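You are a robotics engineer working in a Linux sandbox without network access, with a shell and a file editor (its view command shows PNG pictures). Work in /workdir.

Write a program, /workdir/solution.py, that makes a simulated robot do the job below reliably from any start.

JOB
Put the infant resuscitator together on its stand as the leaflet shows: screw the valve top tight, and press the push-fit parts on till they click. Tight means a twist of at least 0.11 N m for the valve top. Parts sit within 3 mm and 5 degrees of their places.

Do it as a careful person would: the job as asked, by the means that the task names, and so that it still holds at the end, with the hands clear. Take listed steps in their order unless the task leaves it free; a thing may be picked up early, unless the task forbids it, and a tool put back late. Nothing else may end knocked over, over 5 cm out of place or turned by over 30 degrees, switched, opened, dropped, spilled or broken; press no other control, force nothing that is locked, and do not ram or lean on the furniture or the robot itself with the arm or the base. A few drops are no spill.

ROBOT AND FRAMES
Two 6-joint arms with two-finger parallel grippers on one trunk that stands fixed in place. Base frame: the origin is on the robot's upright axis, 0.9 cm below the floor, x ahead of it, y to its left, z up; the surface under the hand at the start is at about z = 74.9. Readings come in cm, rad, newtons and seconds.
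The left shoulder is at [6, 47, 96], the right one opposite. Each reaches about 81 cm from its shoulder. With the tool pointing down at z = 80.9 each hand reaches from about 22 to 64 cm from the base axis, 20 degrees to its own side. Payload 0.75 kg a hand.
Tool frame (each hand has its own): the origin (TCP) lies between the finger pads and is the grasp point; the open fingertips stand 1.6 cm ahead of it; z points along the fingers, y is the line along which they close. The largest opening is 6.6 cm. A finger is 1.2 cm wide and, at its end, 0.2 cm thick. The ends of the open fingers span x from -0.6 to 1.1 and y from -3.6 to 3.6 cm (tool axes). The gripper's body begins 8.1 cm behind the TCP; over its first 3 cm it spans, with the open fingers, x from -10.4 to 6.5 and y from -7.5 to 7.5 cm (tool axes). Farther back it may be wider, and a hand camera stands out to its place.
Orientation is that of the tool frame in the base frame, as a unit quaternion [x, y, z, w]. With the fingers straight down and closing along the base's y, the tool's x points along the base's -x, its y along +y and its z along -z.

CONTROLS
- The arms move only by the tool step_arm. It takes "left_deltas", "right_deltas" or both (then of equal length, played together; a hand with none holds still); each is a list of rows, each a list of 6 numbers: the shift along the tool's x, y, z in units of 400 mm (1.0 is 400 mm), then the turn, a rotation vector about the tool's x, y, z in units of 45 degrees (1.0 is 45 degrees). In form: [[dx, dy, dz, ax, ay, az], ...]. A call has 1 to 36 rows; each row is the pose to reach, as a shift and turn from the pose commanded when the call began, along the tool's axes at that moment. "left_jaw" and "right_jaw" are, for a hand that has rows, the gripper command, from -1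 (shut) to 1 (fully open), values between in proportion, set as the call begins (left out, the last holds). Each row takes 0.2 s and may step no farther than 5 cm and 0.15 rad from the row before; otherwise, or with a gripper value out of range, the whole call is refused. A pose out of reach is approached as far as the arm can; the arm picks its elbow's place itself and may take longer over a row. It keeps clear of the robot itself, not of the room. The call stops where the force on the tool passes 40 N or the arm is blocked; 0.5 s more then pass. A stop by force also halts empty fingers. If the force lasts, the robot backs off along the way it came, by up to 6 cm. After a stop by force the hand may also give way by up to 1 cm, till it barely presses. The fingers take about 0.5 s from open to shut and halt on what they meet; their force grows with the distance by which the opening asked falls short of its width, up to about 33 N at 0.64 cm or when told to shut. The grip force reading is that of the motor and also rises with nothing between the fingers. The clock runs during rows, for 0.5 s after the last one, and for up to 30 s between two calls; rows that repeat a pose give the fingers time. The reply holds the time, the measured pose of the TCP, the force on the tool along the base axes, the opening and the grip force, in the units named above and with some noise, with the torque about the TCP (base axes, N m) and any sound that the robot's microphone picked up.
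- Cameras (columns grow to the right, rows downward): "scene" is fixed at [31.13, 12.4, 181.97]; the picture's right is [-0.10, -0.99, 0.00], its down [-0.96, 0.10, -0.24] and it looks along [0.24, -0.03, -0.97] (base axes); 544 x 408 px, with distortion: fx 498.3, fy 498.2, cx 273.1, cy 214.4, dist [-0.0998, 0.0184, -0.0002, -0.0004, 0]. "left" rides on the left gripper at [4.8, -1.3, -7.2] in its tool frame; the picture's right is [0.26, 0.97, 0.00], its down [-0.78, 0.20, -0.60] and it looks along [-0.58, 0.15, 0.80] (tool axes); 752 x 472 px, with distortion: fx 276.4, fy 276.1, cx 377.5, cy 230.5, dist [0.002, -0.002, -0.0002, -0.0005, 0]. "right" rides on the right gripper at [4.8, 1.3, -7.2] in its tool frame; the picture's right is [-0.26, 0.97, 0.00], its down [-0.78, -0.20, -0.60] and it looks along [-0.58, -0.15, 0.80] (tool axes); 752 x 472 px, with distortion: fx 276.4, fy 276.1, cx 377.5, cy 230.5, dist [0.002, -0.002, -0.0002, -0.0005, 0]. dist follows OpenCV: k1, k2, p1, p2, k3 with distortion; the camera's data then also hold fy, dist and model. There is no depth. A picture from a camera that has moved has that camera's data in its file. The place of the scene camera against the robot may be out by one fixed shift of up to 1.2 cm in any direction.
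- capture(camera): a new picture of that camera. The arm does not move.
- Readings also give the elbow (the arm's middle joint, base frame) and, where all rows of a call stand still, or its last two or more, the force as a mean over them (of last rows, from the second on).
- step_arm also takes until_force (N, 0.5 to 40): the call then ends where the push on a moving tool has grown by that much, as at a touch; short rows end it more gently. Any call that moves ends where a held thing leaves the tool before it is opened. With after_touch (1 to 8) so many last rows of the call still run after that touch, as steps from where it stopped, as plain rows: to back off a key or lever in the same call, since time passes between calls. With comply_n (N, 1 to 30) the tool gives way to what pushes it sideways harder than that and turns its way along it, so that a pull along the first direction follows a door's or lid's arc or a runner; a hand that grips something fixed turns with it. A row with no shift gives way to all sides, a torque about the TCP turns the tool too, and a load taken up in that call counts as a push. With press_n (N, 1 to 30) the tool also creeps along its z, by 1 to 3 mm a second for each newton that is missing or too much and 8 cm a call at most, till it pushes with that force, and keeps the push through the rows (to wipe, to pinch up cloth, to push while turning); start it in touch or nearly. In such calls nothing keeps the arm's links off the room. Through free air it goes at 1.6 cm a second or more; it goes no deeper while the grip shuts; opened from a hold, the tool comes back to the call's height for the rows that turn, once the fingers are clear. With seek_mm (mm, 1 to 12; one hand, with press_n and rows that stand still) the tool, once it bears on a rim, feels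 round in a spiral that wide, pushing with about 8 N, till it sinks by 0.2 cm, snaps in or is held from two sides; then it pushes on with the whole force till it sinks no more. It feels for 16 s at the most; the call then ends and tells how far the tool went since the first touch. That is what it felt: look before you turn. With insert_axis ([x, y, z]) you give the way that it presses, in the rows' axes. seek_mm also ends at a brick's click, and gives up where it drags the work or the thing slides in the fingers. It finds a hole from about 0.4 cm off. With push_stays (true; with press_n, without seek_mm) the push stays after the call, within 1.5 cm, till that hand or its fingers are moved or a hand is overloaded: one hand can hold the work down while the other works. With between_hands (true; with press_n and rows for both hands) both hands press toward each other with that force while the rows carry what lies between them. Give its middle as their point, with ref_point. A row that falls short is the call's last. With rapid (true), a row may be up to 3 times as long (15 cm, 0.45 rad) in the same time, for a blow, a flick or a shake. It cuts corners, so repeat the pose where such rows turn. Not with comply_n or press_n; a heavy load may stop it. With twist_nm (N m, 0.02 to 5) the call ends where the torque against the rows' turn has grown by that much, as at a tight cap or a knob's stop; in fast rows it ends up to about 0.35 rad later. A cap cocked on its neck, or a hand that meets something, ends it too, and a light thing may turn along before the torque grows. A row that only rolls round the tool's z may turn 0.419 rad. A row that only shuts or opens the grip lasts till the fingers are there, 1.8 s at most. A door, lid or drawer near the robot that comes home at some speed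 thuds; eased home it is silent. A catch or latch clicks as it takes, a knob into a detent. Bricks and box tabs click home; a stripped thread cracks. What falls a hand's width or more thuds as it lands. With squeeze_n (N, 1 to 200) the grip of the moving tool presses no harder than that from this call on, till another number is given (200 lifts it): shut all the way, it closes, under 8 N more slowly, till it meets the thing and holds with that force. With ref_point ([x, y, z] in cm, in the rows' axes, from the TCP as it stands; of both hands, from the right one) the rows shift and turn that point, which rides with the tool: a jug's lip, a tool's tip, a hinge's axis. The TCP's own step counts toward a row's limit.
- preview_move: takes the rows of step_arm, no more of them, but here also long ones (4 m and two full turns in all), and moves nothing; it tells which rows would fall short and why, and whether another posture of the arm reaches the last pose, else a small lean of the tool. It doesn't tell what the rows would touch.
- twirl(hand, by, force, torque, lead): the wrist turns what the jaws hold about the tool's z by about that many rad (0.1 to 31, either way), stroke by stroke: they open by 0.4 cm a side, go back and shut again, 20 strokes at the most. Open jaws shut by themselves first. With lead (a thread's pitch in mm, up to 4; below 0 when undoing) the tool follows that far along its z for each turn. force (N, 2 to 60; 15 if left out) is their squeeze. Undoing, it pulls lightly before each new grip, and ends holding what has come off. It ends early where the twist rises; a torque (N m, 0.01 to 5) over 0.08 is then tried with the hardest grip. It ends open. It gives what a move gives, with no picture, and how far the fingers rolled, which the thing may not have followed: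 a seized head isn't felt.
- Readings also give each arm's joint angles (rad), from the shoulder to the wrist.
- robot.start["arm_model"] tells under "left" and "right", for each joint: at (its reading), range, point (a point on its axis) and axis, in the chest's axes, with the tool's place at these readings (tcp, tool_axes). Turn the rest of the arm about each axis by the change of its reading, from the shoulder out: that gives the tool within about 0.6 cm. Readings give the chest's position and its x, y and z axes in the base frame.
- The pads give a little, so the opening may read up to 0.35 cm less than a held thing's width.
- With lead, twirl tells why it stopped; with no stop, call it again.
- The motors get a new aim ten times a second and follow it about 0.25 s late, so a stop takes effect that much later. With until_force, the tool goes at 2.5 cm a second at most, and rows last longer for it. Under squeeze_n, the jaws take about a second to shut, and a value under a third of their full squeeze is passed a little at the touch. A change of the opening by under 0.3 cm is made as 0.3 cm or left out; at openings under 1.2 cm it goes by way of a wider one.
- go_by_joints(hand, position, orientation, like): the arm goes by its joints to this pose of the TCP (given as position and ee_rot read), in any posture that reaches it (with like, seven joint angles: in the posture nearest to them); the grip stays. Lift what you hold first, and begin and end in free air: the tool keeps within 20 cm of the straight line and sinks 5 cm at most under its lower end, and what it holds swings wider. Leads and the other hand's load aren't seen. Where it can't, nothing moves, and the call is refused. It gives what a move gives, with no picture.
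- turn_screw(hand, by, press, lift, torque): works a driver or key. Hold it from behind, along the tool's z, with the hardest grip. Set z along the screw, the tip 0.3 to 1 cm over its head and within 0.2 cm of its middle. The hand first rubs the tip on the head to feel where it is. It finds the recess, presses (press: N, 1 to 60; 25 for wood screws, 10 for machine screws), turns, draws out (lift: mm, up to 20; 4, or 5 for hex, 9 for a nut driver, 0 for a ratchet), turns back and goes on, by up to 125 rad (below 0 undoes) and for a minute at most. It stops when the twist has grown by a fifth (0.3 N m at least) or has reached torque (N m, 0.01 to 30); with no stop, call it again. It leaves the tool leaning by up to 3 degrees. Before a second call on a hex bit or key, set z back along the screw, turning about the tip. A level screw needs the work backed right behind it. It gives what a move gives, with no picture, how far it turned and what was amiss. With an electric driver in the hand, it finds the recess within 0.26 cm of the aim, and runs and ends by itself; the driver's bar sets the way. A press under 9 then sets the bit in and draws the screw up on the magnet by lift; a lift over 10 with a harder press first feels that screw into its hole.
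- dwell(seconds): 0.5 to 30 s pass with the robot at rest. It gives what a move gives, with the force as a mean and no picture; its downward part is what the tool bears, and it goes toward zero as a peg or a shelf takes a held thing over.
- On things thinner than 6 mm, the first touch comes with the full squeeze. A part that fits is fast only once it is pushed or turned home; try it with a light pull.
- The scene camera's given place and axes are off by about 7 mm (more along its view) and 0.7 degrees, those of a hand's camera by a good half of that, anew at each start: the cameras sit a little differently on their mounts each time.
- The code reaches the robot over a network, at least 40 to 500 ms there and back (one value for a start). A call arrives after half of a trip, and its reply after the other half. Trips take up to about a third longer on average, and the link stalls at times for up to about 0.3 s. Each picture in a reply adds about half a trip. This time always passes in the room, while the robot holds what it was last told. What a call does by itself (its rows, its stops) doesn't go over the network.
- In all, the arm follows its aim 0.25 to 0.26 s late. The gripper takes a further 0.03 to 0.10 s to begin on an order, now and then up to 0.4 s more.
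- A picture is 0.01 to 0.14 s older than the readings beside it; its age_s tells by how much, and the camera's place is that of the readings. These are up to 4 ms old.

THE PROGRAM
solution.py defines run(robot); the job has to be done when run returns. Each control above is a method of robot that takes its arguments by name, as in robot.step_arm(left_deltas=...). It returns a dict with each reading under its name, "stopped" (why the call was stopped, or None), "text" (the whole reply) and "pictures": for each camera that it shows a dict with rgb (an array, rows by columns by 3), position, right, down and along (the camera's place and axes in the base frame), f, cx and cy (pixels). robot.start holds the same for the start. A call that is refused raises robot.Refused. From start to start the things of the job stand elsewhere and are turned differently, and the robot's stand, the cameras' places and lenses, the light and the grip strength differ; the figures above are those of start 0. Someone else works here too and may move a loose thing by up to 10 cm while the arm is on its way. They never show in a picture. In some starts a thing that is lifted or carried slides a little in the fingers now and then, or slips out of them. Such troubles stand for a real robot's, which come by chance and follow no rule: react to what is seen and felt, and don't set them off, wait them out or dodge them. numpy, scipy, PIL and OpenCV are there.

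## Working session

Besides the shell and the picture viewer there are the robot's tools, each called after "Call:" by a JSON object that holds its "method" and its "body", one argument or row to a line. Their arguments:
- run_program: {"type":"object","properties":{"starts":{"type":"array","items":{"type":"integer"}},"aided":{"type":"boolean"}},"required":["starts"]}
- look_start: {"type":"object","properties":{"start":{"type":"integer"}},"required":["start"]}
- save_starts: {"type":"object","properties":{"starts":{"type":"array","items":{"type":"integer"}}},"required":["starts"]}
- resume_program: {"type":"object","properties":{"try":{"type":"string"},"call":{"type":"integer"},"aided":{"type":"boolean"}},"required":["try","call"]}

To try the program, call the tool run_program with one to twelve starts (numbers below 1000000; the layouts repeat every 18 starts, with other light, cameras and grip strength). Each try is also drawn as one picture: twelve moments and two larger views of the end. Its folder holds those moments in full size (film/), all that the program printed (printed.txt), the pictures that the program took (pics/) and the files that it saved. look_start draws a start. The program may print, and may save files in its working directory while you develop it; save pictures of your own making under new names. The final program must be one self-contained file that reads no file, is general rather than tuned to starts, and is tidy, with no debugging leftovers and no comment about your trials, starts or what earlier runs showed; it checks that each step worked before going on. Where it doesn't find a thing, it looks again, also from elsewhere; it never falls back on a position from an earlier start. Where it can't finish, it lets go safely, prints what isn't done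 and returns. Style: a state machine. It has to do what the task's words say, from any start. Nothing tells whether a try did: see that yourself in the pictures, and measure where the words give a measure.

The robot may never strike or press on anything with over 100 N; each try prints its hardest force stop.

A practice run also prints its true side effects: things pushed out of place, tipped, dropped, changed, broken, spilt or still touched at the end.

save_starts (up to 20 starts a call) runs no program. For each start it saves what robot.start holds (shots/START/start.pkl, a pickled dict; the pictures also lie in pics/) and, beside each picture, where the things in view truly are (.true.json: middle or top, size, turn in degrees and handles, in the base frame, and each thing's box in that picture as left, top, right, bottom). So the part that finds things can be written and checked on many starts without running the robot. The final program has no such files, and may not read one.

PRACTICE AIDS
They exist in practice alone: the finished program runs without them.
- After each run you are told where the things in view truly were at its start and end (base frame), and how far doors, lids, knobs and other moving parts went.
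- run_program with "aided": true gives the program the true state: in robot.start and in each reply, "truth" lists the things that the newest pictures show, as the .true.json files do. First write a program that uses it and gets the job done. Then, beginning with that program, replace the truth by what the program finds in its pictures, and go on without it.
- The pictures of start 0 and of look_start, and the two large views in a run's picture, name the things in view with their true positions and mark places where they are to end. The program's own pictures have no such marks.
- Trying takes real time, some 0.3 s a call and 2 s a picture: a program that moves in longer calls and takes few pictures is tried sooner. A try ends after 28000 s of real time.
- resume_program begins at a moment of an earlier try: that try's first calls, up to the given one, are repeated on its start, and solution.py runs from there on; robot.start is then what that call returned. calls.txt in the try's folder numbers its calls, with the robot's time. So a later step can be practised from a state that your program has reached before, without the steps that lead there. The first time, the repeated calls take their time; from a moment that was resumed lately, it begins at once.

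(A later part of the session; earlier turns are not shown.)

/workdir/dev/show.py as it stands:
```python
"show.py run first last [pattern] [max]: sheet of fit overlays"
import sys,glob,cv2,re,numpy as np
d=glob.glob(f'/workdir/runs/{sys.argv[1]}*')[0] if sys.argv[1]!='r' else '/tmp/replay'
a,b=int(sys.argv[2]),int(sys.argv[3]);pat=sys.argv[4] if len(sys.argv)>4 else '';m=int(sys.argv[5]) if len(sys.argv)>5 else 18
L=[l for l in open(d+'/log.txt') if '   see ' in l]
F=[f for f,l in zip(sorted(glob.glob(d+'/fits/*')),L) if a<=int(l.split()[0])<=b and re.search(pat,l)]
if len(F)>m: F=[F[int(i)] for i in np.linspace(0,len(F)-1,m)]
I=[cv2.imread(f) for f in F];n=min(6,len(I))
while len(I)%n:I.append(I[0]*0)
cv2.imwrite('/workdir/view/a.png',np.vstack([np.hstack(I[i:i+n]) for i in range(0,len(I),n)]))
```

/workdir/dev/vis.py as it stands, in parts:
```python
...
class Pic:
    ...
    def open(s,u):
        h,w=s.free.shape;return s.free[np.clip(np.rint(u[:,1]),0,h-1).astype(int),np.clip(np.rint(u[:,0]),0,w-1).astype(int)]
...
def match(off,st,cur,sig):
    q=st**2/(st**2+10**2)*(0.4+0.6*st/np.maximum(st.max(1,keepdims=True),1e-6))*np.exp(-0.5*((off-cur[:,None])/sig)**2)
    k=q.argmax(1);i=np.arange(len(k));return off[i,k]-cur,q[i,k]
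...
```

```bash
cd /workdir; cat src/c_arm.py
```

```text
# ---------------------------------------------------------------------------------------------
# The arms
# ---------------------------------------------------------------------------------------------

OPEN = 6.6
STIFFNESS = np.array([80, 280, 250, 90, 140, 12]) * 100.0        # of the joints, N cm a rad
FRICTION = np.array([2, 12.5, 7, 3.5, 3, 1.5]) / 1000           # by how much a moving joint trails its aim
LEVERS = np.array([55, 50, 35, 15, 22, 8])                       # about how far each joint swings the gripper, cm a rad
# Cuts through a finger: z, least x, most x, inner y, outer y at the least x and at the most x.
FINGER = [(1.6, -0.224, 0.746, 0.0, 0.165, 0.165), (-2.5, -1.683, 1.562, 0.398, 1.6, 1.979),
          (-3.6, -2.1, 2.0, 0.5, 2.0, 2.9), (-4.8, -2.5, 2.2, 0.6, 2.4, 3.1), (-6.5, -2.6, 2.0, 0.8, 2.6, 2.6),
          (-9.0, -2.6, 2.2, 0.8, 3.0, 3.0)]


def finger_piece(cuts, gap, side, margin=0.0):
    corners = [(x, side * (y + gap / 2), z) for z, x0, x1, inner, outer0, outer1 in cuts
               for x, y in ((x0, inner), (x1, inner), (x0, outer0), (x1, outer1))]
    return Hull(corners, margin)


class Trouble(Exception):
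    """A step did not work."""


class Hopeless(Trouble):
    """Trying again would not help."""


class Arm:
    """One arm: its geometry, its last readings and its motion.

    Joint angles are those of the right arm; the left one's are mirrored to match.  The motors are
    aimed past the wanted angles by the lag that friction and weight were last seen to cause.
    """

    def __init__(self, link, side):
        self.link, self.side = link, side
        self.mirror = np.array([-1, 1, 1, -1, 1, -1]) if side == "left" else np.ones(6)
        model = link.reply["arm_model"][side]
        shoulder, elbow, wrist = np.array(model["point"])[[1, 3, 5]]
        self.shoulder = shoulder + link.reply["chest position"]
        self.upper, self.fore, self.hand = norm(elbow - shoulder), norm(wrist - elbow), norm(model["tcp"] - wrist)
        self.q = self.canonical(model["at"])
        self.crook = wrap(np.arctan2((elbow - shoulder) @ spin(Z, self.q[0])[:3, 0], (elbow - shoulder)[2]) - self.q[1])
        self.low, self.high = np.delete(model["range"], 2, 0).T + [[0.07], [-0.07]]
        self.low[2] = self.crook + 0.22
        self.aim, self.way = self.q.copy(), np.zeros(6)
        self.trim, self.friction, self.urge = np.zeros(6), FRICTION.copy(), np.zeros(6)
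        self.gap, self.grip_force = link.reply[side + "_finger_gap"], 0.0

    def canonical(self, angles):
        return np.delete(angles, 2) * self.mirror

    def read(self, reply):
        """Takes in a reply; the position is given more finely than the angles and refines them."""
        q = self.canonical(reply[self.side + "_joint angles"])
        rates = self.rates(q)[:3]
        miss = reply[self.side + "_position"] - self.fk(q)[:3, 3]
        q += (rates.T @ np.linalg.solve(rates @ rates.T + 400 * np.eye(3), miss)).clip(-6e-4, 6e-4)
        self.q, self.way = q, (self.way + (q - self.q) / 0.002).clip(-1, 1)
        self.gap, self.grip_force = reply[self.side + "_finger_gap"], reply[self.side + "_grasp_force"]

    def links(self, q):
        """The frame after each joint, and the tool's."""
        q = np.moveaxis(q, -1, 0)
        return list(itertools.accumulate([
            shift(*self.shoulder) @ spin(Z, q[0]),
            spin(Y, q[1] + self.crook),
            shift(z=self.upper) @ spin(Y, q[2] - self.crook - np.pi / 2),
            shift(x=self.fore) @ spin(X, q[3]),
            spin(Y, q[4]),
            spin(X, q[5]),
            shift(x=self.hand) @ LYING], np.matmul))

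    def fk(self, q):
        return self.links(q)[-1]

    def rates(self, q, point=None):
        """How each joint shifts a point that rides with the tool (else the TCP), and turns the tool."""
        links = np.array(self.links(q))
        axes = links[np.arange(6), :3, [Z, Y, Y, X, Y, X]]
        point = links[-1, :3, 3] if point is None else point
        return np.hstack([np.cross(axes, point - links[:6, :3, 3]), axes]).T

    def ik(self, pose, like):
        """Joint angles for tool poses, with the wrist flipped the way that is nearer to like."""
        x, y, z = np.moveaxis(pose[..., :3, 3] - self.hand * pose[..., :3, 2] - self.shoulder, -1, 0)
        span = x * x + y * y + z * z
        bend = np.arccos(((span - self.upper ** 2 - self.fore ** 2) / (2 * self.upper * self.fore)).clip(-1, 1))
        rise = np.arctan2(self.fore * np.sin(bend), self.upper + self.fore * np.cos(bend))
        waist, upper = np.arctan2(y, x), np.arctan2(np.hypot(x, y), z) - rise
        w = spin(Y, np.pi / 2 - upper - bend) @ spin(Z, -waist) @ pose @ LYING.T
        q = np.stack([waist, upper - self.crook, bend + self.crook, np.arctan2(w[..., 1, 0], -w[..., 2, 0]),
                      np.arccos(w[..., 0, 0].clip(-1, 1)), np.arctan2(w[..., 0, 1], w[..., 0, 2])], -1)
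        flipped = wrap(q * [1, 1, 1, 1, -1, 1] + np.pi * np.array([0, 0, 0, 1, 0, 1]))
        return np.where(norm(flipped - like, axis=-1, keepdims=True) < norm(q - like, axis=-1, keepdims=True),
                        flipped, q)

    def anchor(self):
        """Makes the pose that rows count from a known one, by going to where the tool is."""
        self.aim, self.trim, self.urge = self.q.copy(), np.zeros(6), np.zeros(6)
        aim = self.q + self.sag(self.q)
        pose = self.fk(aim)
        self.link.call("go_by_joints", hand=self.side, position=pose[:3, 3].tolist(),
                       orientation=Rotation.from_matrix(pose[:3, :3]).as_quat().tolist(),
                       like=np.insert(aim * self.mirror, 2, 0).tolist())
        self.aim = aim

    def drive(self, aims, jaw=None, **options):
        """Aims the motors at each of these joint angles in turn; returns why it was stopped, if it was."""
        if jaw is not None:
            options[self.side + "_jaw"] = float(np.clip(2 * jaw / OPEN - 1, -1, 1))
        steps = []
        for a, b in zip([self.aim, *aims], aims):
            step = between(self.fk(a), self.fk(b))
            steps += list(np.linspace(a, b, int(max(norm(step[:3]) / 4.8, norm(step[3:]) / 0.144)) + 2)[1:])
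        for part in np.array_split(np.array(steps), (len(steps) + 35) // 36):
            start = self.fk(self.aim)
            rows = [(between(start, pose) / np.repeat([40, np.pi / 4], 3)).tolist() for pose in self.fk(part)]
            reply = self.link.call("step_arm", **{self.side + "_deltas": rows}, **options)
            stopped = reply["stopped"] or ("out of reach" if "out of reach" in reply["text"] else None)
            if stopped:
                self.anchor()
                return stopped
            self.aim = part[-1].copy()
        return None

    def glide(self, aim, rows=3):
        return self.drive(np.linspace(self.aim, aim, rows + 1)[1:])

    def sag(self, q):
        """By how much the motors must be aimed off to stand at q, friction aside."""
        forearm = np.sin(q[1] + q[2])
        return self.trim - np.array([0, 0.0115 * np.sin(q[1] + self.crook) + 0.011 * forearm, 0.011 * forearm, 0, 0.001, 0])

    def follow(self, path, pace=1.0, free=True, **options):
        """Moves along a path of joint angles, easing in and out; in free air the miss trims the aim."""
        path = np.vstack([self.q, path])
        steps = np.abs(np.diff(path, axis=0))
        rows = np.maximum(steps @ LEVERS / 4.2, steps.sum(1) / 0.135) / pace
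        count = int(1.25 * rows.sum()) + 2
        speed = np.minimum(np.minimum(np.arange(count) + 1, count - np.arange(count)), max(0.2 * count, 1))
        along = np.cumsum(speed) / speed.sum() * rows.sum()
        aims, last, keen = [], self.q, np.full(6, 0.5)
        for q in np.stack([np.interp(along, np.r_[0, rows.cumsum()], joint) for joint in path.T], 1):
            moving = np.abs(q - last) > 0.25 * FRICTION
            self.urge = np.where(moving, np.sign(q - last), self.urge)
            last, keen = np.where(moving, q, last), np.maximum(keen, moving)
            aims.append(q + self.sag(q) + keen * self.urge * self.friction)
        stopped = self.drive(aims + aims[-1:], **options)
        if stopped:
            raise Trouble(f"the {self.side} arm was stopped: {stopped}")
        if free:
            if np.abs(path[-1] - self.q).max() > 0.05:
                raise Trouble(f"something is in the {self.side} arm's way")
            miss = (path[-1] - self.q).clip(-0.01, 0.01)
            self.trim = (self.trim + 0.3 * miss).clip(-0.025, 0.025)
            self.friction += 0.15 * miss * self.urge * (np.abs(path[-1] - path[-2]) > 0.008)
            self.friction = self.friction.clip(0.4 * FRICTION, 1.8 * FRICTION)

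    def set_jaw(self, opening, squeeze=200.0):
        stopped = self.drive([self.aim] * (5 if squeeze >= 30 else 12), jaw=opening, squeeze_n=squeeze)
        if stopped:
            self.drive([self.aim] * 8, jaw=opening, squeeze_n=squeeze)

    def shut(self, squeeze=200.0):
        """Touches gently before it grips."""
        self.set_jaw(0, 6)
        self.set_jaw(0, squeeze)


class Link:
    """The calls to the robot; keeps both arms' readings up to date and counts the clicks that are heard."""

    def __init__(self, robot):
        self.robot, self.reply, self.clicks, self.pops = robot, robot.start, 0, 0
        self.arms = [Arm(self, "left"), Arm(self, "right")]

    def call(self, name, **arguments):
        try:
            self.reply = getattr(self.robot, name)(**arguments)
        except self.robot.Refused as refusal:
            raise Trouble(f"{name} was refused: {refusal}") from refusal
        self.listen(self.reply)
        for arm in self.arms:
            arm.read(self.reply)
        return self.reply

    def picture(self, camera):
        reply = self.robot.capture(camera=camera)
        self.listen(reply)
        return reply["pictures"][camera]

    def listen(self, reply):
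        """A push fit snaps as it goes home, and pops if it comes loose again."""
        heard = str(reply.get("heard", ""))
        self.clicks += heard.count("snap") - heard.count("pop")
        self.pops += heard.count("pop")
```

```bash
cd /workdir; awk '/STATE approach valve top/{f=1} f' runs/033_start84/log.txt | grep -v " line " | cut -c1-200 | head -40; grep found runs/033_start84/log.txt | cut -c1-150; cat dev/replay.py; ls runs/033_start84/ck | tail -5
```

```text
332 STATE approach valve top t 784 cpu 123
335    see right membrane ring q 0.66 sh 1.00 d 25 moved [ 0.05 -0.14 -0.  ] err [0.15 0.11 0.01] tilt 0.0/0
335    see right exhaust diverter q 0.69 sh 1.00 d 32 moved [ 0.   -0.11  0.  ] err [0.03 0.07 0.04] tilt 0.0/0
335    see right pressure limiter q 0.73 sh 1.00 d 23 moved [ 0.22  0.28 -0.02] err [0.07 0.01 0.04] tilt 89.8/90
335    see right valve top q 0.52 sh 1.00 d 21 moved [0. 0. 0.] err [ 0.06 -0.17 -0.05] tilt 0.0/0
335    dbg guess valve top 0.56 [ 46.53 -17.67  76.32] 0.0
335    found valve top [ 46.53 -17.67  76.32] tilt 0 true [47.9, -17.5, 76.4] 0
335    see right valve top q 0.52 sh 1.00 d 21 moved [0. 0. 0.] err [-1.37 -0.17 -0.05] tilt 0.0/0
335 STATE approach valve top t 797 cpu 127
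337    see right membrane ring q 0.64 sh 1.00 d 27 moved [ 0.01  0.07 -0.  ] err [0.14 0.16 0.01] tilt 0.0/0
337    see right exhaust diverter q 0.65 sh 0.60 d 33 moved [0. 0. 0.] err [0.02 0.04 0.03] tilt 0.0/0
337    see right pressure limiter q 0.68 sh 1.00 d 20 moved [-0.05  0.05 -0.02] err [0.02 0.06 0.02] tilt 89.8/90
337    see right valve top q 0.57 sh 1.00 d 22 moved [0. 0. 0.] err [-1.37 -0.17 -0.05] tilt 0.0/0
337    dbg guess valve top 0.54 [ 46.58 -18.52  76.32] 0.0
337    found valve top [ 46.58 -18.52  76.32] tilt 0 true [47.9, -17.5, 76.4] 0
337    see right valve top q 0.57 sh 1.00 d 22 moved [0. 0. 0.] err [-1.32 -1.02 -0.05] tilt 0.0/0
337 STATE approach valve top t 804 cpu 131
339    see right membrane ring q 0.71 sh 0.73 d 24 moved [ 0.07 -0.05 -0.  ] err [0.24 0.12 0.01] tilt 0.1/0
339    see right valve top q 0.58 sh 1.00 d 22 moved [1.31 0.96 0.01] err [-0.01 -0.06 -0.04] tilt 0.0/0
339    dbg guess valve top 0.49 [ 47.6  -17.54  76.76] 1.58
339    found valve top [ 47.6  -17.54  76.76] tilt 2 true [47.9, -17.5, 76.4] 0
339    see right valve top q 0.64 sh 1.00 d 21 moved [-0. -0. -0.] err [-0.31 -0.04  0.39] tilt 1.6/0
339 STATE search valve top t 813 cpu 134
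363    found tray [41.   38.   73.45] tilt 0
363    see left tray q 0.74 sh 0.32 d 42 moved [0. 0. 0.] tilt 0.0
363    see left tray q 0.62 sh 0.79 d 44 moved [-0.25  0.41 -0.  ] tilt 0.0
363    see left tray q 0.72 sh 0.65 d 44 moved [0. 0. 0.] tilt 0.0
363    see left tray q 0.66 sh 0.54 d 47 moved [0. 0. 0.] tilt 0.0
363    see left tray q 0.66 sh 0.92 d 48 moved [ 0.09 -0.02  0.  ] tilt 0.0
363    see right tray q 0.63 sh 0.25 d 73 moved [0. 0. 0.] tilt 0.0
363    see scene tray q 0.68 sh 1.00 d 119 moved [-0.08 -0.01  0.  ] tilt 0.0
363    found tray [ 55.   -18.    73.46] tilt 0
363    see right tray q 0.55 sh 0.50 d 47 moved [0. 0. 0.] tilt 0.0
363    see right tray q 0.46 sh 0.86 d 48 moved [0. 0. 0.] tilt 0.0
363    see right tray q 0.50 sh 0.89 d 50 moved [0. 0. 0.] tilt 0.0
363    see right tray q 0.57 sh 0.56 d 54 moved [0. 0. 0.] tilt 0.0
363    see right tray q 0.57 sh 0.63 d 57 moved [0. 0. 0.] tilt 0.0
363    see left tray q 0.64 sh 0.28 d 62 moved [0. 0. 0.] tilt 0.0
363    see left tray q 0.60 sh 0.46 d 65 moved [0. 0. 0.] tilt 0.0
363    see left tray q 0.02 sh 0.17 d 67 moved [0. 0. 0.] tilt 0.0
30    found tray [40.5 37.  74.4] tilt 0
30    found tray [ 53.5  -19.    73.15] tilt 0
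30    found socket [41.13 14.28 74.99] tilt 0
30    found stand [41.65 13.58 75.33] tilt 0 true [41.7, 14.4, 74.9] 0
30    found leaflet [85.42 -4.46 81.85] tilt 0
30    found intake housing [54.34 25.94 76.  ] tilt 0 true [54.1, 26.6, 76.1] 0
30    found intake disc [37.99 46.14 74.4 ] tilt 0 true [37.8, 46.8, 74.5] 0
30    found bag [57.8  41.9  76.11] tilt 90 true [57.3, 42.5, 76.2] 90
30    found valve body [31.82 41.22 75.76] tilt 0 true [29.9, 42.6, 75.9] 0
30    found lip valve [ 55.35 -20.3   75.05] tilt 0 true [55.9, -19.6, 75.1] 0
30    found membrane ring [ 50.32 -10.23  74.35] tilt 0 true [50.6, -9.7, 74.4] 0
30    found exhaust diverter [61.48 -9.87 74.62] tilt 0 true [61.6, -9.6, 74.7] 0
30    found face mask [ 63.41 -25.89  75.82] tilt 0 true [63.9, -25.1, 75.9] 0
30    found pressure limiter [ 48.34 -29.01  74.85] tilt 90 true [48.8, -28.2, 74.9] 90
30    found valve top [ 47.88 -18.07  76.38] tilt 0 true [47.9, -17.5, 76.4] 0
30    found leaflet [85.37 -3.43 81.9 ] tilt 0
335    found valve top [ 46.53 -17.67  76.32] tilt 0 true [47.9, -17.5, 76.4] 0
337    found valve top [ 46.58 -18.52  76.32] tilt 0 true [47.9, -17.5, 76.4] 0
339    found valve top [ 47.6  -17.54  76.76] tilt 2 true [47.9, -17.5, 76.4] 0
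363    found tray [41.   38.   73.45] tilt 0
363    found tray [ 55.   -18.    73.46] tilt 0
363    found leaflet [85.45 -2.91 81.89] tilt 0 true [83.9, -3.0, 86.4] 0
363    found membrane ring [50.67 -9.83 74.38] tilt 0 true [50.6, -9.7, 74.4] 0
363    found exhaust diverter [61.73 -9.22 74.65] tilt 0 true [61.6, -9.6, 74.7] 0
363    found face mask [ 63.86 -25.09  75.85] tilt 0 true [63.9, -25.1, 75.9] 0
363    found pressure limiter [ 49.39 -28.31  74.88] tilt 90 true [49.0, -28.0, 74.9] 90
363    found valve top [61.58 -7.52 76.31] tilt 0 true [47.9, -17.5, 76.4] 0
363    found leaflet [85.45 -2.92 81.89] tilt 0 true [83.9, -3.0, 86.4] 0
"replay.py RUN: runs the present code on a run's recorded replies, in /tmp/replay/RUN"
import sys,os;sys.path.insert(0,'/workdir/dev');d='/tmp/replay/'+sys.argv[1];os.makedirs(d,exist_ok=True);os.chdir(d)
from harness import *
class R:
    Refused=KeyError
    def __init__(s): s.f=open(f'/workdir/runs/{sys.argv[1]}/log.pkl','rb');s.n=0;s.start=s.next('start')
    def next(s,want):
        _,name,_,o=pickle.load(s.f);s.n+=1;assert name==want,(s.n,name,want)
        for p in o['pictures'].values():p['rgb']=lib.rgb(p)
        return o
    def __getattr__(s,name): return lambda **k:s.next(name)
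r=R()
if len(sys.argv)>2:
    n=int(sys.argv[2])
    while pickle.load(r.f)[0]<n:pass
    run(r,resume=(sys.argv[1],n,*sys.argv[3:]),rec=r)
else:run(r,rec=r)
0388_pick.pkl
0388_recover.pkl
0397_approach.pkl
0400_pick.pkl
0400_recover.pkl
```

```bash
cd /workdir; cat src/g_search.py; grep "valve top" runs/033_start84/log.txt | awk '$1>=363' | cut -c1-150 | head -20; python dev/show.py 033_start84 335 339 'valve top' 6
```

```text
# ---------------------------------------------------------------------------------------------
# Searching the table
# ---------------------------------------------------------------------------------------------

CELL = 0.5
GROUND = np.stack(np.meshgrid(np.arange(15, 90, CELL), np.arange(-75, 75, CELL), 0, indexing="ij"), -1)[:, :, 0]
Guess = collections.namedtuple("Guess", "quality kind pose centre")


def square(reach, step):
    """A level grid of points round the origin."""
    return np.stack(np.meshgrid(*[np.arange(-reach, reach + step / 2, step)] * 2, 0), -1)[:, :, 0]


def peak(layer):
    return np.unravel_index(layer.argmax(), layer.shape)


class Search:
    """Looks for things anywhere on the table, in several pictures at once, and notes them in the world."""

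    def __init__(self, world, pictures):
        self.world, self.pictures = world, pictures

    def overhead(self, layer_of):
        """A map of the table: the mean of what layer_of makes of each picture, where nothing is in the way."""
        total, count = 0.0, 0.01
        ground = GROUND + (self.world.floor(GROUND)[..., None] + 1) * UP
        for picture in self.pictures:
            points = put(inv(picture.pose), ground)
            shown = picture.shows(points[::2, ::2], self.world.screens(picture)).astype(np.float32)
            scale = picture.f / np.maximum(points[..., 2], 5)
            weight = cv2.erode(cv2.resize(shown, None, fx=2, fy=2), None) * scale
            total, count = total + weight * layer_of(picture, picture.pixels(points), scale), count + weight
        return total / count

    def support(self, lines, poses, slack):
        """For each pose, how well the pictures show edges within about slack pixels of these lines on it."""
        points = np.vstack([strew(a, b, 3.5) for a, b in lines])
        farther = np.vstack([strew(a, b, 3.5) + 0.1 * unit(b - a) for a, b in lines])
        total, count = np.zeros(len(poses)), np.full(len(poses), 1.0 * len(points))
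        for picture in self.pictures:
            maps = np.array([blurred(layer, slack) for layer in picture.edges_by_direction()])
            free = cv2.erode(blurred(picture.rgb.max(2), 4), np.ones((9, 9))) > 60
            for some in np.array_split(np.arange(len(poses)), len(poses) // 500 + 1):
                seen = inv(picture.pose) @ poses[some]
                at, on = (picture.pixels(p @ seen[:, :3, :3].swapaxes(1, 2) + seen[:, None, :3, 3]) for p in (points, farther))
                x, y = np.moveaxis(np.rint(at.clip(0, picture.size - 1)).astype(int), -1, 0)
                shown = picture.inside(at) & free[y, x]
                total[some] += (maps[direction((on - at)[..., ::-1] * [1, -1]), y, x] * shown).sum(1) / 255
                count[some] += shown.sum(1)
        return total / count

    def place_lines(self, lines, xs, ys):
        """The pose on the table, roughly facing the robot, at which these lines are best borne out."""
        x, y, yaw = grid(xs, ys, np.arange(-0.7, 0.71, 0.05))
        poses = self.world.table.pose @ shift(x, y) @ spin(Z, yaw)
        x, y, yaw = grid(*[np.linspace(-1, 1, 5)] * 3)
        poses = np.concatenate(poses[self.support(lines, poses, 4).argsort()[-50:], None] @ shift(x, y) @ spin(Z, yaw / 40))
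        return poses[self.support(lines, poses, 1.5).argmax()]

    def find_edge(self):
        self.world.edge = self.place_lines(np.array([[(0, -60, 0), (0, 60, 0)]]), np.arange(12, 46), 0)

    def find_leaflet(self):
        self.world.forget(LEAFLET)
        foot, top = LEAFLET.solids[0].corners[:4].reshape(2, 2, 3)
        lines = [*zip(foot, top), *(foot + share * (top - foot) for share in LEAFLET_RULES)]
        self.world.note(LEAFLET, self.place_lines(lines, np.arange(56, 101, 2), np.arange(-60, 61, 2)), 1.0)

    def find_trays(self):
        blue = self.overhead(lambda picture, pixels, _: likeness(picture.tints(pixels), TRAY.colour))
        x, y = np.mgrid[-36:37, -36:37] * CELL
        turns = spin(Z, np.arange(0, np.pi, 0.05))
        for _ in range(3):
            mats = [(np.abs(np.dstack([x, y]) @ turn[:2, :2]) < TRAY.solids[0].corners.max(0)[:2]).all(2) for turn in turns]
            scores = np.array([cv2.filter2D(blue.astype(np.float32), -1, mat / mat.sum()) for mat in mats])
            k, i, j = peak(scores)
            if scores.max() < 0.45:
                break
            self.confirm(self.world.note(TRAY, self.world.table.pose @ shift(*GROUND[i, j]) @ turns[k], 1.0))
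            blue[norm(GROUND - GROUND[i, j], axis=2) < 16] = 0

    def free(self, kind, spot):
        """Whether a part could lie there, with nothing known in its way."""
        return not kind.fit or all(
            norm((put(thing.pose, np.vstack([thing.kind.skins[0], thing.kind.centre])) - spot)[:, :2], axis=1).min() > 1
            for thing in self.world.everything if thing.kind is not TRAY)

    def spots(self, kinds):
        """For each kind the free places that have its colour and edges across each other, the most marked first."""
        def marks(picture, pixels, scale):
            edges = [sample(blurred(layer, 1.5), pixels) / np.float32(255) for layer in picture.edges_by_direction()]
            tints, layers = picture.tints(pixels), []
            for kind in kinds:
                spread = np.array([blurred(layer, 0.5 * kind.size / CELL) for layer in edges])
                crossing = np.sqrt(np.multiply(*np.split(spread, 2))).mean(0)
                layers.append(scale * crossing * blurred(likeness(tints, kind.colour) ** 8, 0.3 * kind.size / CELL))
            return np.array(layers)

        for kind, layer in zip(kinds, self.overhead(marks) * (self.world.inland(GROUND) > 0)):
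            peaks = (layer >= cv2.dilate(layer, np.ones((7, 7)))) & (layer > 0.05 * layer.max())
            spots = GROUND[peaks][(-layer[peaks]).argsort()[:30]]
            yield [spot + self.world.floor(spot) * UP for spot in spots if self.free(kind, spot)]

    def views(self, point):
        """The few pictures that show a place best, with their screens."""
        found = []
        for picture in sorted(self.pictures, key=lambda picture: norm(picture.pose[:3, 3] - point) / picture.f):
            screens = self.world.screens(picture)
            if picture.shows(put(inv(picture.pose), point + 1.5 * (AROUND + UP)), screens).mean() > 0.8:
                found.append((picture, screens))
                if len(found) == 3:
                    break
        return found

    def scan(self, kind, rests, spot, views, reach):
        """The poses near a place that best fit the edges in the views: one for each of a few turns, the best first."""
        places = spot + square(reach, 0.15)
        places[..., 2] = self.world.floor(places) if kind.fit else self.world.table.pose[2, 3]
        scores = 0.0
        for picture, _ in views:
            back = inv(picture.pose) @ shift(*spot)
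            centre = put(rests[0], kind.centre)
            pixels = picture.pixels(put(back, centre + places - spot)) - picture.pixels(put(back, centre))
            span = int(min(np.abs(pixels).max() + 2, 70))
            slid = [Outline(picture, kind, back @ pose, spacing=max(span / 10, 2)).slide(span) for pose in rests]
            scores += np.array([sample(blurred(cv2.dilate(each, None), 1.0), pixels + span) for each in slid])
        best = scores.max((1, 2))
        turns = [k for k in (-best).argsort() if best[k] >= max(np.roll(best, 2 - k)[:5].max(), 0.85 * best.max())]
        return [shift(*places[peak(scores[k])]) @ rests[k] for k in turns[:3]]

    def judge(self, kind, pose, views):
        """How well a thing at about this pose fits the views, in shape and colour."""
        fits = []
        for picture, screens in views:
            carried = adjoint(inv(pose) @ self.world.table.pose)
            doubt = carried @ self.world.expect(picture, self.world.table)[1] @ carried.T + np.diag([0.2] * 3 + [0.04] * 3) ** 2
            fits.append(track(picture, kind, inv(picture.pose) @ pose, doubt, screens))
        return sum(fit.quality * fit.share for fit in fits) / max(sum(fit.share for fit in fits), 0.6 * len(fits))

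    def confirm(self, thing):
        for picture in sorted(self.pictures, key=lambda picture: norm(picture.pose[:3, 3] - thing.centre) / picture.f):
            self.world.measure(picture, thing, strict=True)

    def guesses(self, kind, spots, thorough):
        """Where a thing may be, tried place by place until one is plainly right."""
        found = []
        for rank, spot in enumerate(spots):
            views = self.views(spot)
            misled = sum(np.exp(-norm(spot - place) / 8) for place in self.world.false_leads[kind])
            for face, rests in enumerate(kind.rests):
                unusual = face >= kind.faces
                if views and (not unusual or thorough and rank < 6):
                    for pose in self.scan(kind, rests, spot, views, 0.7 * kind.size + 1.2):
                        quality = self.judge(kind, pose, views) - 0.08 * unusual - 0.1 * misled
                        found.append(Guess(quality, kind, pose, put(pose, kind.centre)))
                        if quality < 0.3:
                            break
            if any(guess.quality > 0.74 for guess in found):
                break
        best = max(found, key=lambda guess: guess.quality, default=None)
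        if best and best.quality < 0.58 and len(self.pictures) == 1:
            found.append(self.leaning(best))
        return found

    def leaning(self, guess):
        """A part that fits a close picture poorly may lean on something: the best guess with it tipped a little."""
        picture, kind = self.pictures[0], guess.kind
        tips = [change([0, 0, 0.4, 0.3 * np.cos(bearing), 0.3 * np.sin(bearing), 0]) for bearing in np.arange(8) * np.pi / 4]
        starts = inv(picture.pose) @ shift(*guess.centre) @ tips @ shift(*-guess.centre) @ guess.pose
        doubt, screens = np.diag([0.3] * 3 + [0.15] * 3) ** 2, self.world.screens(picture)
        fit = max((track(picture, kind, start, doubt, screens) for start in starts), key=lambda fit: fit.quality)
        pose = picture.pose @ fit.pose
        return Guess(fit.quality - 0.15, kind, pose, put(pose, kind.centre))

    def find(self, kinds, needed, thorough=False):
        """Notes those of the kinds that are found, each at a place of its own; thorough means on any face."""
        kinds = [kind for kind in kinds if kind not in self.world.things]
        guesses = [guess for kind, spots in zip(kinds, self.spots(kinds)) for guess in self.guesses(kind, spots, thorough)]
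        guesses.sort(key=lambda guess: -guess.quality)
        best, gain = {}, np.zeros((len(kinds), len(guesses)))
        for guess in guesses[::-1]:
            place = next(i for i, other in enumerate(guesses) if norm((other.centre - guess.centre)[:2]) < 2.5)
            cell = kinds.index(guess.kind), place
            best[cell], gain[cell] = guess, max(guess.quality - 0.35, 0)
        found = []
        for guess in filter(None, map(best.get, zip(*linear_sum_assignment(gain, maximize=True)))):
            dbg('guess', guess.kind.name, guess.quality, guess.centre, np.degrees(lean(guess.pose)))
            if guess.quality > needed:
                found.append(self.world.note(guess.kind, guess.pose, 3.0 if guess.kind is SOCKET else 0.4))
        for thing in found:
            self.confirm(thing)

    def find_stand(self):
        """The pale plate hardly shows, so the black socket is looked for first."""
        things = self.world.things
        self.find([SOCKET], 0.65)
        if SOCKET not in things:
            raise Trouble("the stand is not to be found")
        spot = things[SOCKET].pose[:3, 3]
        self.world.forget(SOCKET)
        turns = (heading(things[STAND].pose) if STAND in things else 0) + np.linspace(-np.pi / 4, np.pi / 4, 40)
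        self.confirm(self.world.note(STAND, self.scan(STAND, spin(Z, turns), spot, self.views(spot), 0.5)[0], 0.3))

    def find_all(self, parts):
        """Finds these parts afresh, and whatever else stands on the table."""
        self.world.forget(TRAY, LEAFLET, *parts)
        self.find_trays()
        self.find_edge()
        if STAND not in self.world.things:
            self.find_stand()
        self.find_leaflet()
        self.find(parts, 0.6)
        self.find(parts, 0.42, thorough=True)
        self.find_leaflet()

    def find_again(self, parts):
        """Measures parts in a single close picture; those that are not plainly where they were are sought in it."""
        fits = [self.world.measure(self.pictures[0], self.world.note(part.kind, part.pose, 0.4), strict=True)
                for part in parts]
        lost = [part.kind for part, fit in zip(parts, fits) if fit.quality < 0.62 and fit.share > 0.8]
        self.world.forget(*lost)
        self.find(lost, 0.45, thorough=True)
363    dbg guess valve top 0.4 [ 46.53 -17.87  76.32] 0.0
363    dbg guess valve top 0.47 [61.58 -7.52 76.31] 0.0
363    found valve top [61.58 -7.52 76.31] tilt 0 true [47.9, -17.5, 76.4] 0
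363    see right valve top q 0.27 sh 0.50 d 52 moved [0. 0. 0.] err [13.68  9.98 -0.06] tilt 0.0/0
363    see right valve top q 0.01 sh 0.18 d 53 moved [0. 0. 0.] err [13.68  9.98 -0.06] tilt 0.0/0
363    see right valve top q 0.50 sh 0.61 d 54 moved [0. 0. 0.] err [13.68  9.98 -0.06] tilt 0.0/0
363    see left valve top q 0.55 sh 0.72 d 59 moved [0. 0. 0.] err [13.68  9.98 -0.06] tilt 0.0/0
363    see left valve top q 0.43 sh 0.96 d 59 moved [0. 0. 0.] err [13.68  9.98 -0.06] tilt 0.0/0
363    see left valve top q 0.52 sh 0.61 d 62 moved [0. 0. 0.] err [13.68  9.98 -0.06] tilt 0.0/0
363    see right valve top q 0.34 sh 0.46 d 62 moved [0. 0. 0.] err [13.68  9.98 -0.06] tilt 0.0/0
363    see right valve top q 0.00 sh 0.08 d 63 moved [0. 0. 0.] err [13.68  9.98 -0.06] tilt 0.0/0
363    see left valve top q 0.00 sh 0.07 d 70 moved [0. 0. 0.] err [13.68  9.98 -0.06] tilt 0.0/0
363    see scene valve top q 0.66 sh 0.63 d 111 moved [0. 0. 0.] err [13.68  9.98 -0.06] tilt 0.0/0
363 STATE approach valve top t 876 cpu 174
366    see right valve top q 0.28 sh 0.55 d 21 moved [0. 0. 0.] err [13.68  9.98 -0.06] tilt 0.0/0
366 STATE pick valve top t 916 cpu 175
366 PRINT pick: the valve top cannot be taken where it is
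366 STATE recover valve top t 916 cpu 175
373 STATE approach valve top t 946 cpu 176
376    see right valve top q 0.31 sh 0.55 d 24 moved [0. 0. 0.] err [13.68  9.98 -0.06] tilt 0.0/0
```

View /workdir/view/a.png

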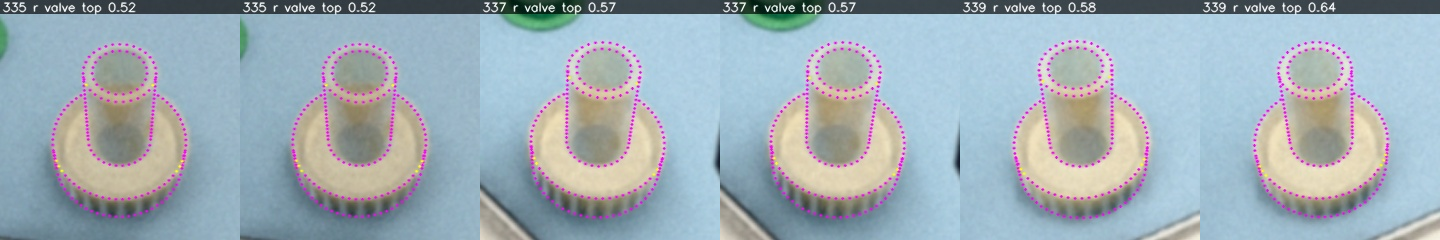

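```bash
cd /workdir; cat > dev/q14.py <<'E'
import glob,re,collections,numpy as np
D=collections.defaultdict(list)
for f in sorted(glob.glob('/workdir/runs/03[0-9]_start*/log.txt')):
    st=''
    for l in open(f):
        m=re.match(r'\d+ STATE (\w+) (.*) t \d',l)
        if m:st,k=m.groups();continue
        m=re.match(r'\d+\s+see (\w+) (.*) q ([\d.]+) sh ([\d.]+) d (\d+) .*err \[(.*)\]',l)
        if m and st in('approach','pick') and m[2]==k:
            e=np.linalg.norm([float(x) for x in m[6].split()])
            if e<0.6 and float(m[4])>0.3:D[k,st].append(float(m[3]))
for k,v in sorted(D.items()):print(k,len(v),np.percentile(v,[0,5,25,50,90]).round(2))
E
python dev/q14.py; sed -n 60,255p src/e_vision.py
```

```text
('bag', 'approach') 41 [0.62 0.66 0.7  0.74 0.82]
('bag', 'pick') 78 [0.45 0.54 0.6  0.66 0.74]
('exhaust diverter', 'approach') 28 [0.65 0.71 0.76 0.8  0.84]
('exhaust diverter', 'pick') 77 [0.52 0.57 0.64 0.67 0.78]
('face mask', 'approach') 21 [0.66 0.67 0.73 0.77 0.83]
('face mask', 'pick') 56 [0.64 0.68 0.72 0.75 0.8 ]
('intake disc', 'approach') 29 [0.67 0.7  0.76 0.79 0.84]
('intake disc', 'pick') 85 [0.56 0.68 0.75 0.78 0.83]
('intake housing', 'approach') 33 [0.62 0.65 0.7  0.73 0.78]
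('intake housing', 'pick') 97 [0.5  0.55 0.65 0.69 0.75]
('lip valve', 'approach') 26 [0.76 0.82 0.85 0.88 0.93]
('lip valve', 'pick') 76 [0.64 0.71 0.77 0.84 0.91]
('membrane ring', 'approach') 31 [0.41 0.7  0.79 0.83 0.87]
('membrane ring', 'pick') 85 [0.26 0.62 0.69 0.76 0.86]
('pressure limiter', 'approach') 26 [0.64 0.65 0.68 0.72 0.77]
('pressure limiter', 'pick') 80 [0.55 0.62 0.67 0.71 0.77]
('valve body', 'approach') 42 [0.5  0.54 0.58 0.64 0.71]
('valve body', 'pick') 90 [0.41 0.49 0.54 0.58 0.67]
('valve top', 'approach') 43 [0.52 0.54 0.58 0.61 0.69]
('valve top', 'pick') 91 [0.43 0.48 0.53 0.55 0.63]
        """Where points, given in the camera's frame, show."""
        k1, k2, p1, p2, _ = self.data["dist"]
        depth = np.maximum(points[..., 2], 0.01)
        x, y = points[..., 0] / depth, points[..., 1] / depth
        rr = np.minimum(x * x + y * y, 3.0)
        gain = 1 + k1 * rr + k2 * rr * rr + 2 * np.clip(p1 * y + p2 * x, -0.01, 0.01)
        return np.stack([self.f * (x * gain + p2 * rr) + self.data["cx"],
                         self.data["fy"] * (y * gain + p1 * rr) + self.data["cy"]], -1)

    def inside(self, pixels):
        return ((pixels > 4) & (pixels < self.size - 5)).all(-1)

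    def shows(self, points, screens):
        """Which of the points, given in the camera's frame, are in the picture and not behind a screen."""
        keep = self.inside(self.pixels(points))
        for solids, eye in screens:
            keep[keep] = visible(put(eye, points[keep]), eye[:3, 3], solids)
        return keep

    def colours(self, pixels):
        return cv2.remap(self.rgb, pixels.astype(np.float32), None, cv2.INTER_CUBIC, borderMode=cv2.BORDER_REPLICATE)

    def tints(self, pixels):
        return tint(self.colours(pixels)) - self.white

    def has_colour(self, kind, pose, screens):
        """How well the picture has a thing's colour where it would show."""
        points = kind.skin if kind.fit else kind.skins[0]
        points = points[::len(points) // 300 + 1]
        points = put(pose, points[visible(points, inv(pose)[:3, 3], kind.solids)])
        pixels = self.pixels(points[self.shows(points, screens)])
        if len(pixels) < 3:
            return 0.0
        return np.percentile(likeness(self.tints(pixels[None]), kind.colour), 70)

    def edges_across(self, pixels, normals, reach):
        """Along each pixel's normal: the offsets of the edges there, and how much each is to be believed."""
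        offsets = np.arange(-reach - 1, reach + 1.01, 0.5)
        spots = pixels[:, None] + offsets[:, None] * normals[:, None]
        sideways = normals[:, None, ::-1] * [-1.2, 1.2]
        line = sum(self.colours(spots + k * sideways) for k in (-1, 0, 1)) / 3
        slope = 12 * norm(line[:, 2:] - line[:, :-2], axis=2) / np.sqrt(line[:, 1:-1].mean(2).clip(0) + 30)
        left, middle, right = slope[:, :-2], slope[:, 1:-1], slope[:, 2:]
        peak = (middle > left) & (middle >= right)
        strength = middle * peak
        belief = strength ** 2 / (strength ** 2 + 100) * (0.4 + 0.6 * strength / (strength.max(1)[:, None] + 1e-6))
        return offsets[2:-2] + 0.25 * peak * (right - left) / np.maximum(2 * middle - left - right, 1e-6), belief

    def edges_by_direction(self):
        """For each of a few directions, how much of an edge each pixel has across it, from 0 to 255."""
        if self.edge_maps is None:
            smooth = blurred(self.rgb, 0.8)
            gain = 1.5 / np.sqrt(smooth.mean(2, keepdims=True) + 30)
            gx, gy = cv2.Sobel(smooth, -1, 1, 0) * gain, cv2.Sobel(smooth, -1, 0, 1) * gain
            xx, xy, yy = (gx * gx).sum(2), (gx * gy).sum(2), (gy * gy).sum(2)
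            total = xx + yy + 1e-6
            strength = 255 * np.sqrt(total) / (np.sqrt(total) + 6)
            shares = (0.5 + (np.cos(t) * (xx - yy) / 2 + np.sin(t) * xy) / total
                      for t in np.linspace(0, 2 * np.pi, DIRECTIONS, endpoint=False, dtype=np.float32))
            self.edge_maps = np.array([(cv2.pow(share, 5) * strength).astype(np.uint8) for share in shares])
        return self.edge_maps


class Outline:
    """The edges of a shape as a picture should show them, if the shape has this pose in the camera's frame.

    Screens are whatever else may hide it: pairs of solids and the camera's pose in their frame.
    """

    def __init__(self, picture, kind, pose, screens=(), spacing=2.0):
        self.picture, self.pose = picture, pose
        eye = inv(pose)[:3, 3]
        step = spacing * norm(eye - kind.centre) / picture.f
        points, ways, rim = (np.concatenate(a) for a in zip(*(solid.edges(eye, step) for solid in kind.solids)))
        keep = visible(points, eye, kind.solids)
        whole = keep.sum()
        keep[keep] = picture.shows(put(pose, points[keep]), screens)
        self.share = keep.sum() / max(whole, 1)
        self.points, rim = points[keep], rim[keep]
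        self.pixels = picture.pixels(put(pose, self.points))
        self.normals = unit(picture.pixels(put(pose, self.points + 0.01 * ways[keep])) - self.pixels)[:, ::-1] * [1, -1]
        i, j = cKDTree(self.pixels).query_pairs(2.6, output_type="ndarray").T
        beside = np.abs(((self.pixels[i] - self.pixels[j]) * self.normals[i]).sum(1)) > 0.45
        beside &= np.abs((self.normals[i] * self.normals[j]).sum(1)) > 0.9
        crowded = np.isin(np.arange(len(rim)), np.r_[i[beside], j[beside]])
        self.weights = np.where(crowded, np.where(rim, 0.4, 0.025), np.where(rim, 1.0, 0.5))
        self.enough = self.weights.sum() > 6

    def rates(self):
        """How far each point moves across its edge, in pixels, as the pose changes."""
        moved = [self.picture.pixels(put(self.pose @ change(1e-4 * six), self.points)) for six in np.eye(6)]
        return ((np.array(moved) - self.pixels) * self.normals).sum(2).T * 1e4

    def slide(self, reach):
        """How well the outline lies on edges for each shift in the picture of up to reach pixels."""
        side = 2 * reach + 1
        score = np.zeros((side, side), np.float32)
        if not self.enough:
            return score
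        maps = self.picture.edges_by_direction()
        pixels = np.rint(self.pixels).astype(int)
        low, high = pixels.min(0) - reach, pixels.max(0) + reach + 1
        first, last = low.clip(0), np.minimum(high, self.picture.size)
        maps = np.pad(maps[:, first[1]:last[1], first[0]:last[0]],
                      [(0, 0)] + [(first[k] - low[k], high[k] - last[k]) for k in (1, 0)])
        for (x, y), way, weight in zip(pixels - low - reach, direction(self.normals), self.weights.astype(np.float32)):
            score += weight * maps[way, y:y + side, x:x + side]
        return score / (255 * float(self.weights.sum()))


@dataclass
class Fit:
    """A pose in the camera's frame, the share of its edges that were found, and the equations they give."""
    pose: np.ndarray
    quality: float = 0.0
    share: float = 0.0
    info: np.ndarray = None
    pull: np.ndarray = None

    @property
    def seen(self):
        return self.quality > 0.38


def swung(picture, kind, pose, pixels):
    """The pose, swung round the camera so that the thing shows so many pixels farther on."""
    centre = put(pose, kind.centre)
    moved = centre + np.r_[pixels, 0] * centre[2] / picture.f
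    return change(np.r_[0, 0, 0, np.cross(unit(centre), unit(moved))]) @ pose


def snap(picture, kind, pose, expected, doubt, screens, widths=(2.5, 1.5, 1.0, 0.7)):
    """Draws a pose onto the nearest edges, in ever narrower bands; doubt is the covariance of the expected pose."""
    prior = np.linalg.inv(doubt)
    for width in widths:
        outline = Outline(picture, kind, pose, screens)
        if not outline.enough:
            return Fit(pose, share=outline.share)
        offsets, belief = picture.edges_across(outline.pixels, outline.normals, np.ceil(2 * width + 1))
        rates, step, rows = outline.rates(), np.zeros(6), np.arange(len(offsets))
        weights = outline.weights / outline.weights.sum()
        worth = min(outline.weights.sum() / 3, 24) / (0.5 * width) ** 2
        astray = between(expected, pose)
        for _ in range(5):
            misses = offsets - (rates @ step)[:, None]
            likely = belief * np.exp(-0.5 * (misses / width) ** 2)
            best = likely.argmax(1)
            found = weights * likely[rows, best]
            info, pull = worth * (rates.T * found) @ rates, worth * (rates.T * found) @ misses[rows, best]
            more = np.linalg.solve(info + prior / width ** 2, pull - prior / width ** 2 @ (astray + step))
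            step += more
        pose = pose @ change(step)
    colour = picture.has_colour(kind, pose, screens) if kind.colour else 1.0
    return Fit(pose, colour * found.sum(), outline.share, info, pull - info @ more)


def track(picture, kind, expected, doubt, screens):
    """The best fit near an expected pose, searching as widely as the doubt about it asks for."""
    outline = Outline(picture, kind, expected, screens, 3.0)
    if not outline.enough:
        return Fit(expected, share=outline.share)
    rates = outline.rates()
    blur = np.sqrt(((rates @ doubt) * rates).sum(1).max())
    fits = [snap(picture, kind, expected, expected, doubt, screens, (2.5, 1.5, 1.0, 0.7) if blur > 1.2 else (1.2, 0.7))]
    if not kind.round and doubt[5, 5] > 0.03 ** 2:
        turns = fits[0].pose @ spin(Z, np.arange(-1, 1.01, 0.1) * min(3 * np.sqrt(doubt[5, 5]), 0.6))
        start = max((Outline(picture, kind, pose, screens, 4.0) for pose in turns),
                    key=lambda turned: (turned.slide(1).max() - 0.2) * turned.weights.sum())
        fits.append(snap(picture, kind, start.pose, expected, doubt, screens, (4.0, 2.5, 1.5, 1.0, 0.7)))
    if blur > 1.5:
        reach = int(min(3 * blur + 1, 70))
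        y, x = np.mgrid[-reach:reach + 1, -reach:reach + 1]
        score = blurred(outline.slide(reach), 0.8) * (1 - 0.15 * (x * x + y * y) / reach ** 2)
        for _ in range(3):
            best = np.unravel_index(score.argmax(), score.shape)
            start = swung(picture, kind, expected, [x[best], y[best]])
            fits.append(snap(picture, kind, start, expected, doubt, screens, (4.0, 2.5, 1.5, 1.0, 0.7)))
            score[np.hypot(x - x[best], y - y[best]) < 5] = 0
            if max(fit.quality for fit in fits) > 0.6:
                break
    fits = [fit for fit in fits if fit.share > (0.3 if fit is fits[0] else 0.6) * outline.share]
    return max(fits, default=Fit(expected, share=outline.share),
               key=lambda fit: fit.quality - 0.012 * (not kind.round) * between(expected, fit.pose)[5] ** 2 / doubt[5, 5])


def as_sighting(fit, picture, kind, chain):
    """A fit's equations, weakened by what soft edges and small faults of the shape leave in doubt."""
    radius = kind.solids[0].size
    sight = kind.centre - inv(fit.pose)[:3, 3]
    depth = sight * np.hypot(max(0.25, norm(sight) / 60) * norm(sight) / picture.f, kind.rough) / radius
    floor = np.diag([kind.rough ** 2] * 3 + [(kind.rough / kind.size) ** 2] * 3)
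    floor[:3, :3] += np.outer(depth, depth)
    about = adjoint(shift(*kind.centre))
    weaken = np.linalg.inv(np.eye(6) + fit.info @ about @ floor @ about.T)
    root = np.linalg.cholesky(weaken @ fit.info + 1e-4 * np.eye(6))
    return Sighting(picture.chain, chain, fit.pose, root.T, np.linalg.solve(root, weaken @ fit.pull))
```

```bash
cd /workdir; for s in 90 95; do grep -B4 -A3 "PRINT approach" runs/033_start$s/log.txt | cut -c1-330; done; grep -B12 -A14 "PRINT pick: the left" runs/033_start89/log.txt | cut -c1-200; grep -h STATE runs/033_start90/log.txt | awk '{printf "%s ",$3}' | fold -w 200
```

```text
778    see left valve top q 0.61 sh 1.00 d 13 moved [-0.03 -0.01 -0.  ] err [ 0.45 -0.06  0.28] tilt 0.5/0
778    dbg CHECK valve top True True [ 0.03 -0.05  0.  ] 0.66 -0.0 valve top [39.0, 2.8, 97.0] yaw 168 tilt 0
778 STATE approach membrane ring t 1384 cpu 108
781   !! ["right hand out of reach, approached as far as the arm can: row 23 (row 23: the arm can't take that pose from this posture; short by 1.2 cm and 0.052 rad)"]
782 PRINT approach: the right arm was stopped: out of reach
782 STATE recover membrane ring t 1406 cpu 108
788    see left stand q 0.62 sh 0.64 d 34 moved [-0.01 -0.03 -0.  ] err [0.55 0.03 0.15] tilt 0.4/0
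789 STATE approach membrane ring t 1434 cpu 109
200    see left intake disc q 0.73 sh 0.97 d 15 moved [ 0.02  0.02 -0.01] err [ 0.15 -0.07  0.2 ] tilt 0.7/0
200    dbg CHECK intake disc True False [-0.03 -0.05  0.04] 0.2 0.0 intake disc [35.5, -4.8, 79.4] yaw 47 tilt 0
200 STATE approach bag t 433 cpu 67
201   !! ["right hand out of reach, approached as far as the arm can: row 23 (row 23: the arm can't take that pose from this posture; short by 0.6 cm and 0.017 rad)"]
202 PRINT approach: the right arm was stopped: out of reach
202 STATE recover bag t 441 cpu 67
210    see right stand q 0.71 sh 0.58 d 24 moved [0.01 0.   0.01] err [0.16 0.02 0.19] tilt 0.2/0
211 STATE approach bag t 478 cpu 68
280    found leaflet [ 76.08 -39.08  81.87] tilt 0 true [73.7, -39.0, 86.5] 0
280 STATE approach valve body t 672 cpu 127
283    see left valve body q 0.66 sh 1.00 d 24 moved [-0.11  0.12 -0.01] err [ 0.05  0.57 -0.17] tilt 0.0/0
283 STATE pick valve body t 712 cpu 127
283    dbg hold left 1.14 -40.0 0.0 [-0.62  1.01  1.07  0.81  1.02  1.4 ]
285    see left valve body q 0.67 sh 1.00 d 18 moved [-0.03  0.04 -0.01] err [ 0.02  0.61 -0.18] tilt 0.0/0
286    line left miss [0.01 0.04 0.12] q [-0.62  0.96  1.09  0.8   1.04  1.43] dq [ 2.1 -6.2  6.2 -3.3 -5.6  3.1] lean 40
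287    see left valve body q 0.66 sh 1.00 d 15 moved [ 0.03  0.01 -0.01] err [ 0.05  0.62 -0.19] tilt 0.1/0
288    line left miss [-0.1   0.04 -0.1 ] q [-0.62  1.01  1.08  0.81  1.02  1.4 ] dq [ 0.1 -2.6  8.3  0.8 -5.2 -4.7] lean 40
290    jaw left (0, 6) gap 3.88 force 6.5
291    jaw left (0, 200.0) gap 3.8 force 31.0
292   !! ['stopped in row 11 (left hand): the held thing left the tool; the commanded pose is now the measured one']
293 PRINT pick: the left arm was stopped: stopped in row 11 (left hand): the held thing left the tool; the commanded pose is now the measured one
293 STATE recover valve body t 739 cpu 128
299   !! MOVED valve body [61.5, 25.5, 76.0] [60.3, 24.8, 76.0] 0
299    see right stand q 0.67 sh 0.61 d 27 moved [ 0.01 -0.   -0.  ] err [ 0.3   0.18 -0.15] tilt 0.1/0
300 STATE approach valve body t 767 cpu 129
300 STATE search valve body t 767 cpu 129
323    found tray [55.   24.5  73.41] tilt 0
323    see left tray q 0.70 sh 0.62 d 47 moved [0. 0. 0.] tilt 0.0
323    see left tray q 0.63 sh 0.87 d 49 moved [-0.05  0.07 -0.  ] tilt 0.0
323    see left tray q 0.56 sh 0.89 d 51 moved [0. 0. 0.] tilt 0.0
323    see left tray q 0.58 sh 0.62 d 55 moved [0. 0. 0.] tilt 0.0
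323    see left tray q 0.60 sh 0.60 d 59 moved [0. 0. 0.] tilt 0.0
323    see right tray q 0.61 sh 0.43 d 64 moved [0. 0. 0.] tilt 0.0
323    see right tray q 0.70 sh 0.43 d 66 moved [0. 0. 0.] tilt 0.0
323    see right tray q 0.68 sh 0.16 d 69 moved [0. 0. 0.] tilt 0.0
survey search calibrate choose_spot pull_stand choose_spot approach pick carry align insert release check approach pick carry align insert align insert release check approach approach pick carry align
 insert push release check press_home check approach pick carry align insert push release check approach pick carry align insert release check approach pick carry align insert steady hold_body screw s
crew screw screw screw screw screw screw screw let_go release check approach recover approach pick carry align insert release check sight_side_arm approach pick carry put_down approach pick carry alig
n insert push release check approach pick carry align insert push release check sight_side_arm approach pick carry align insert push release check sight_side_arm square_up finish 
```

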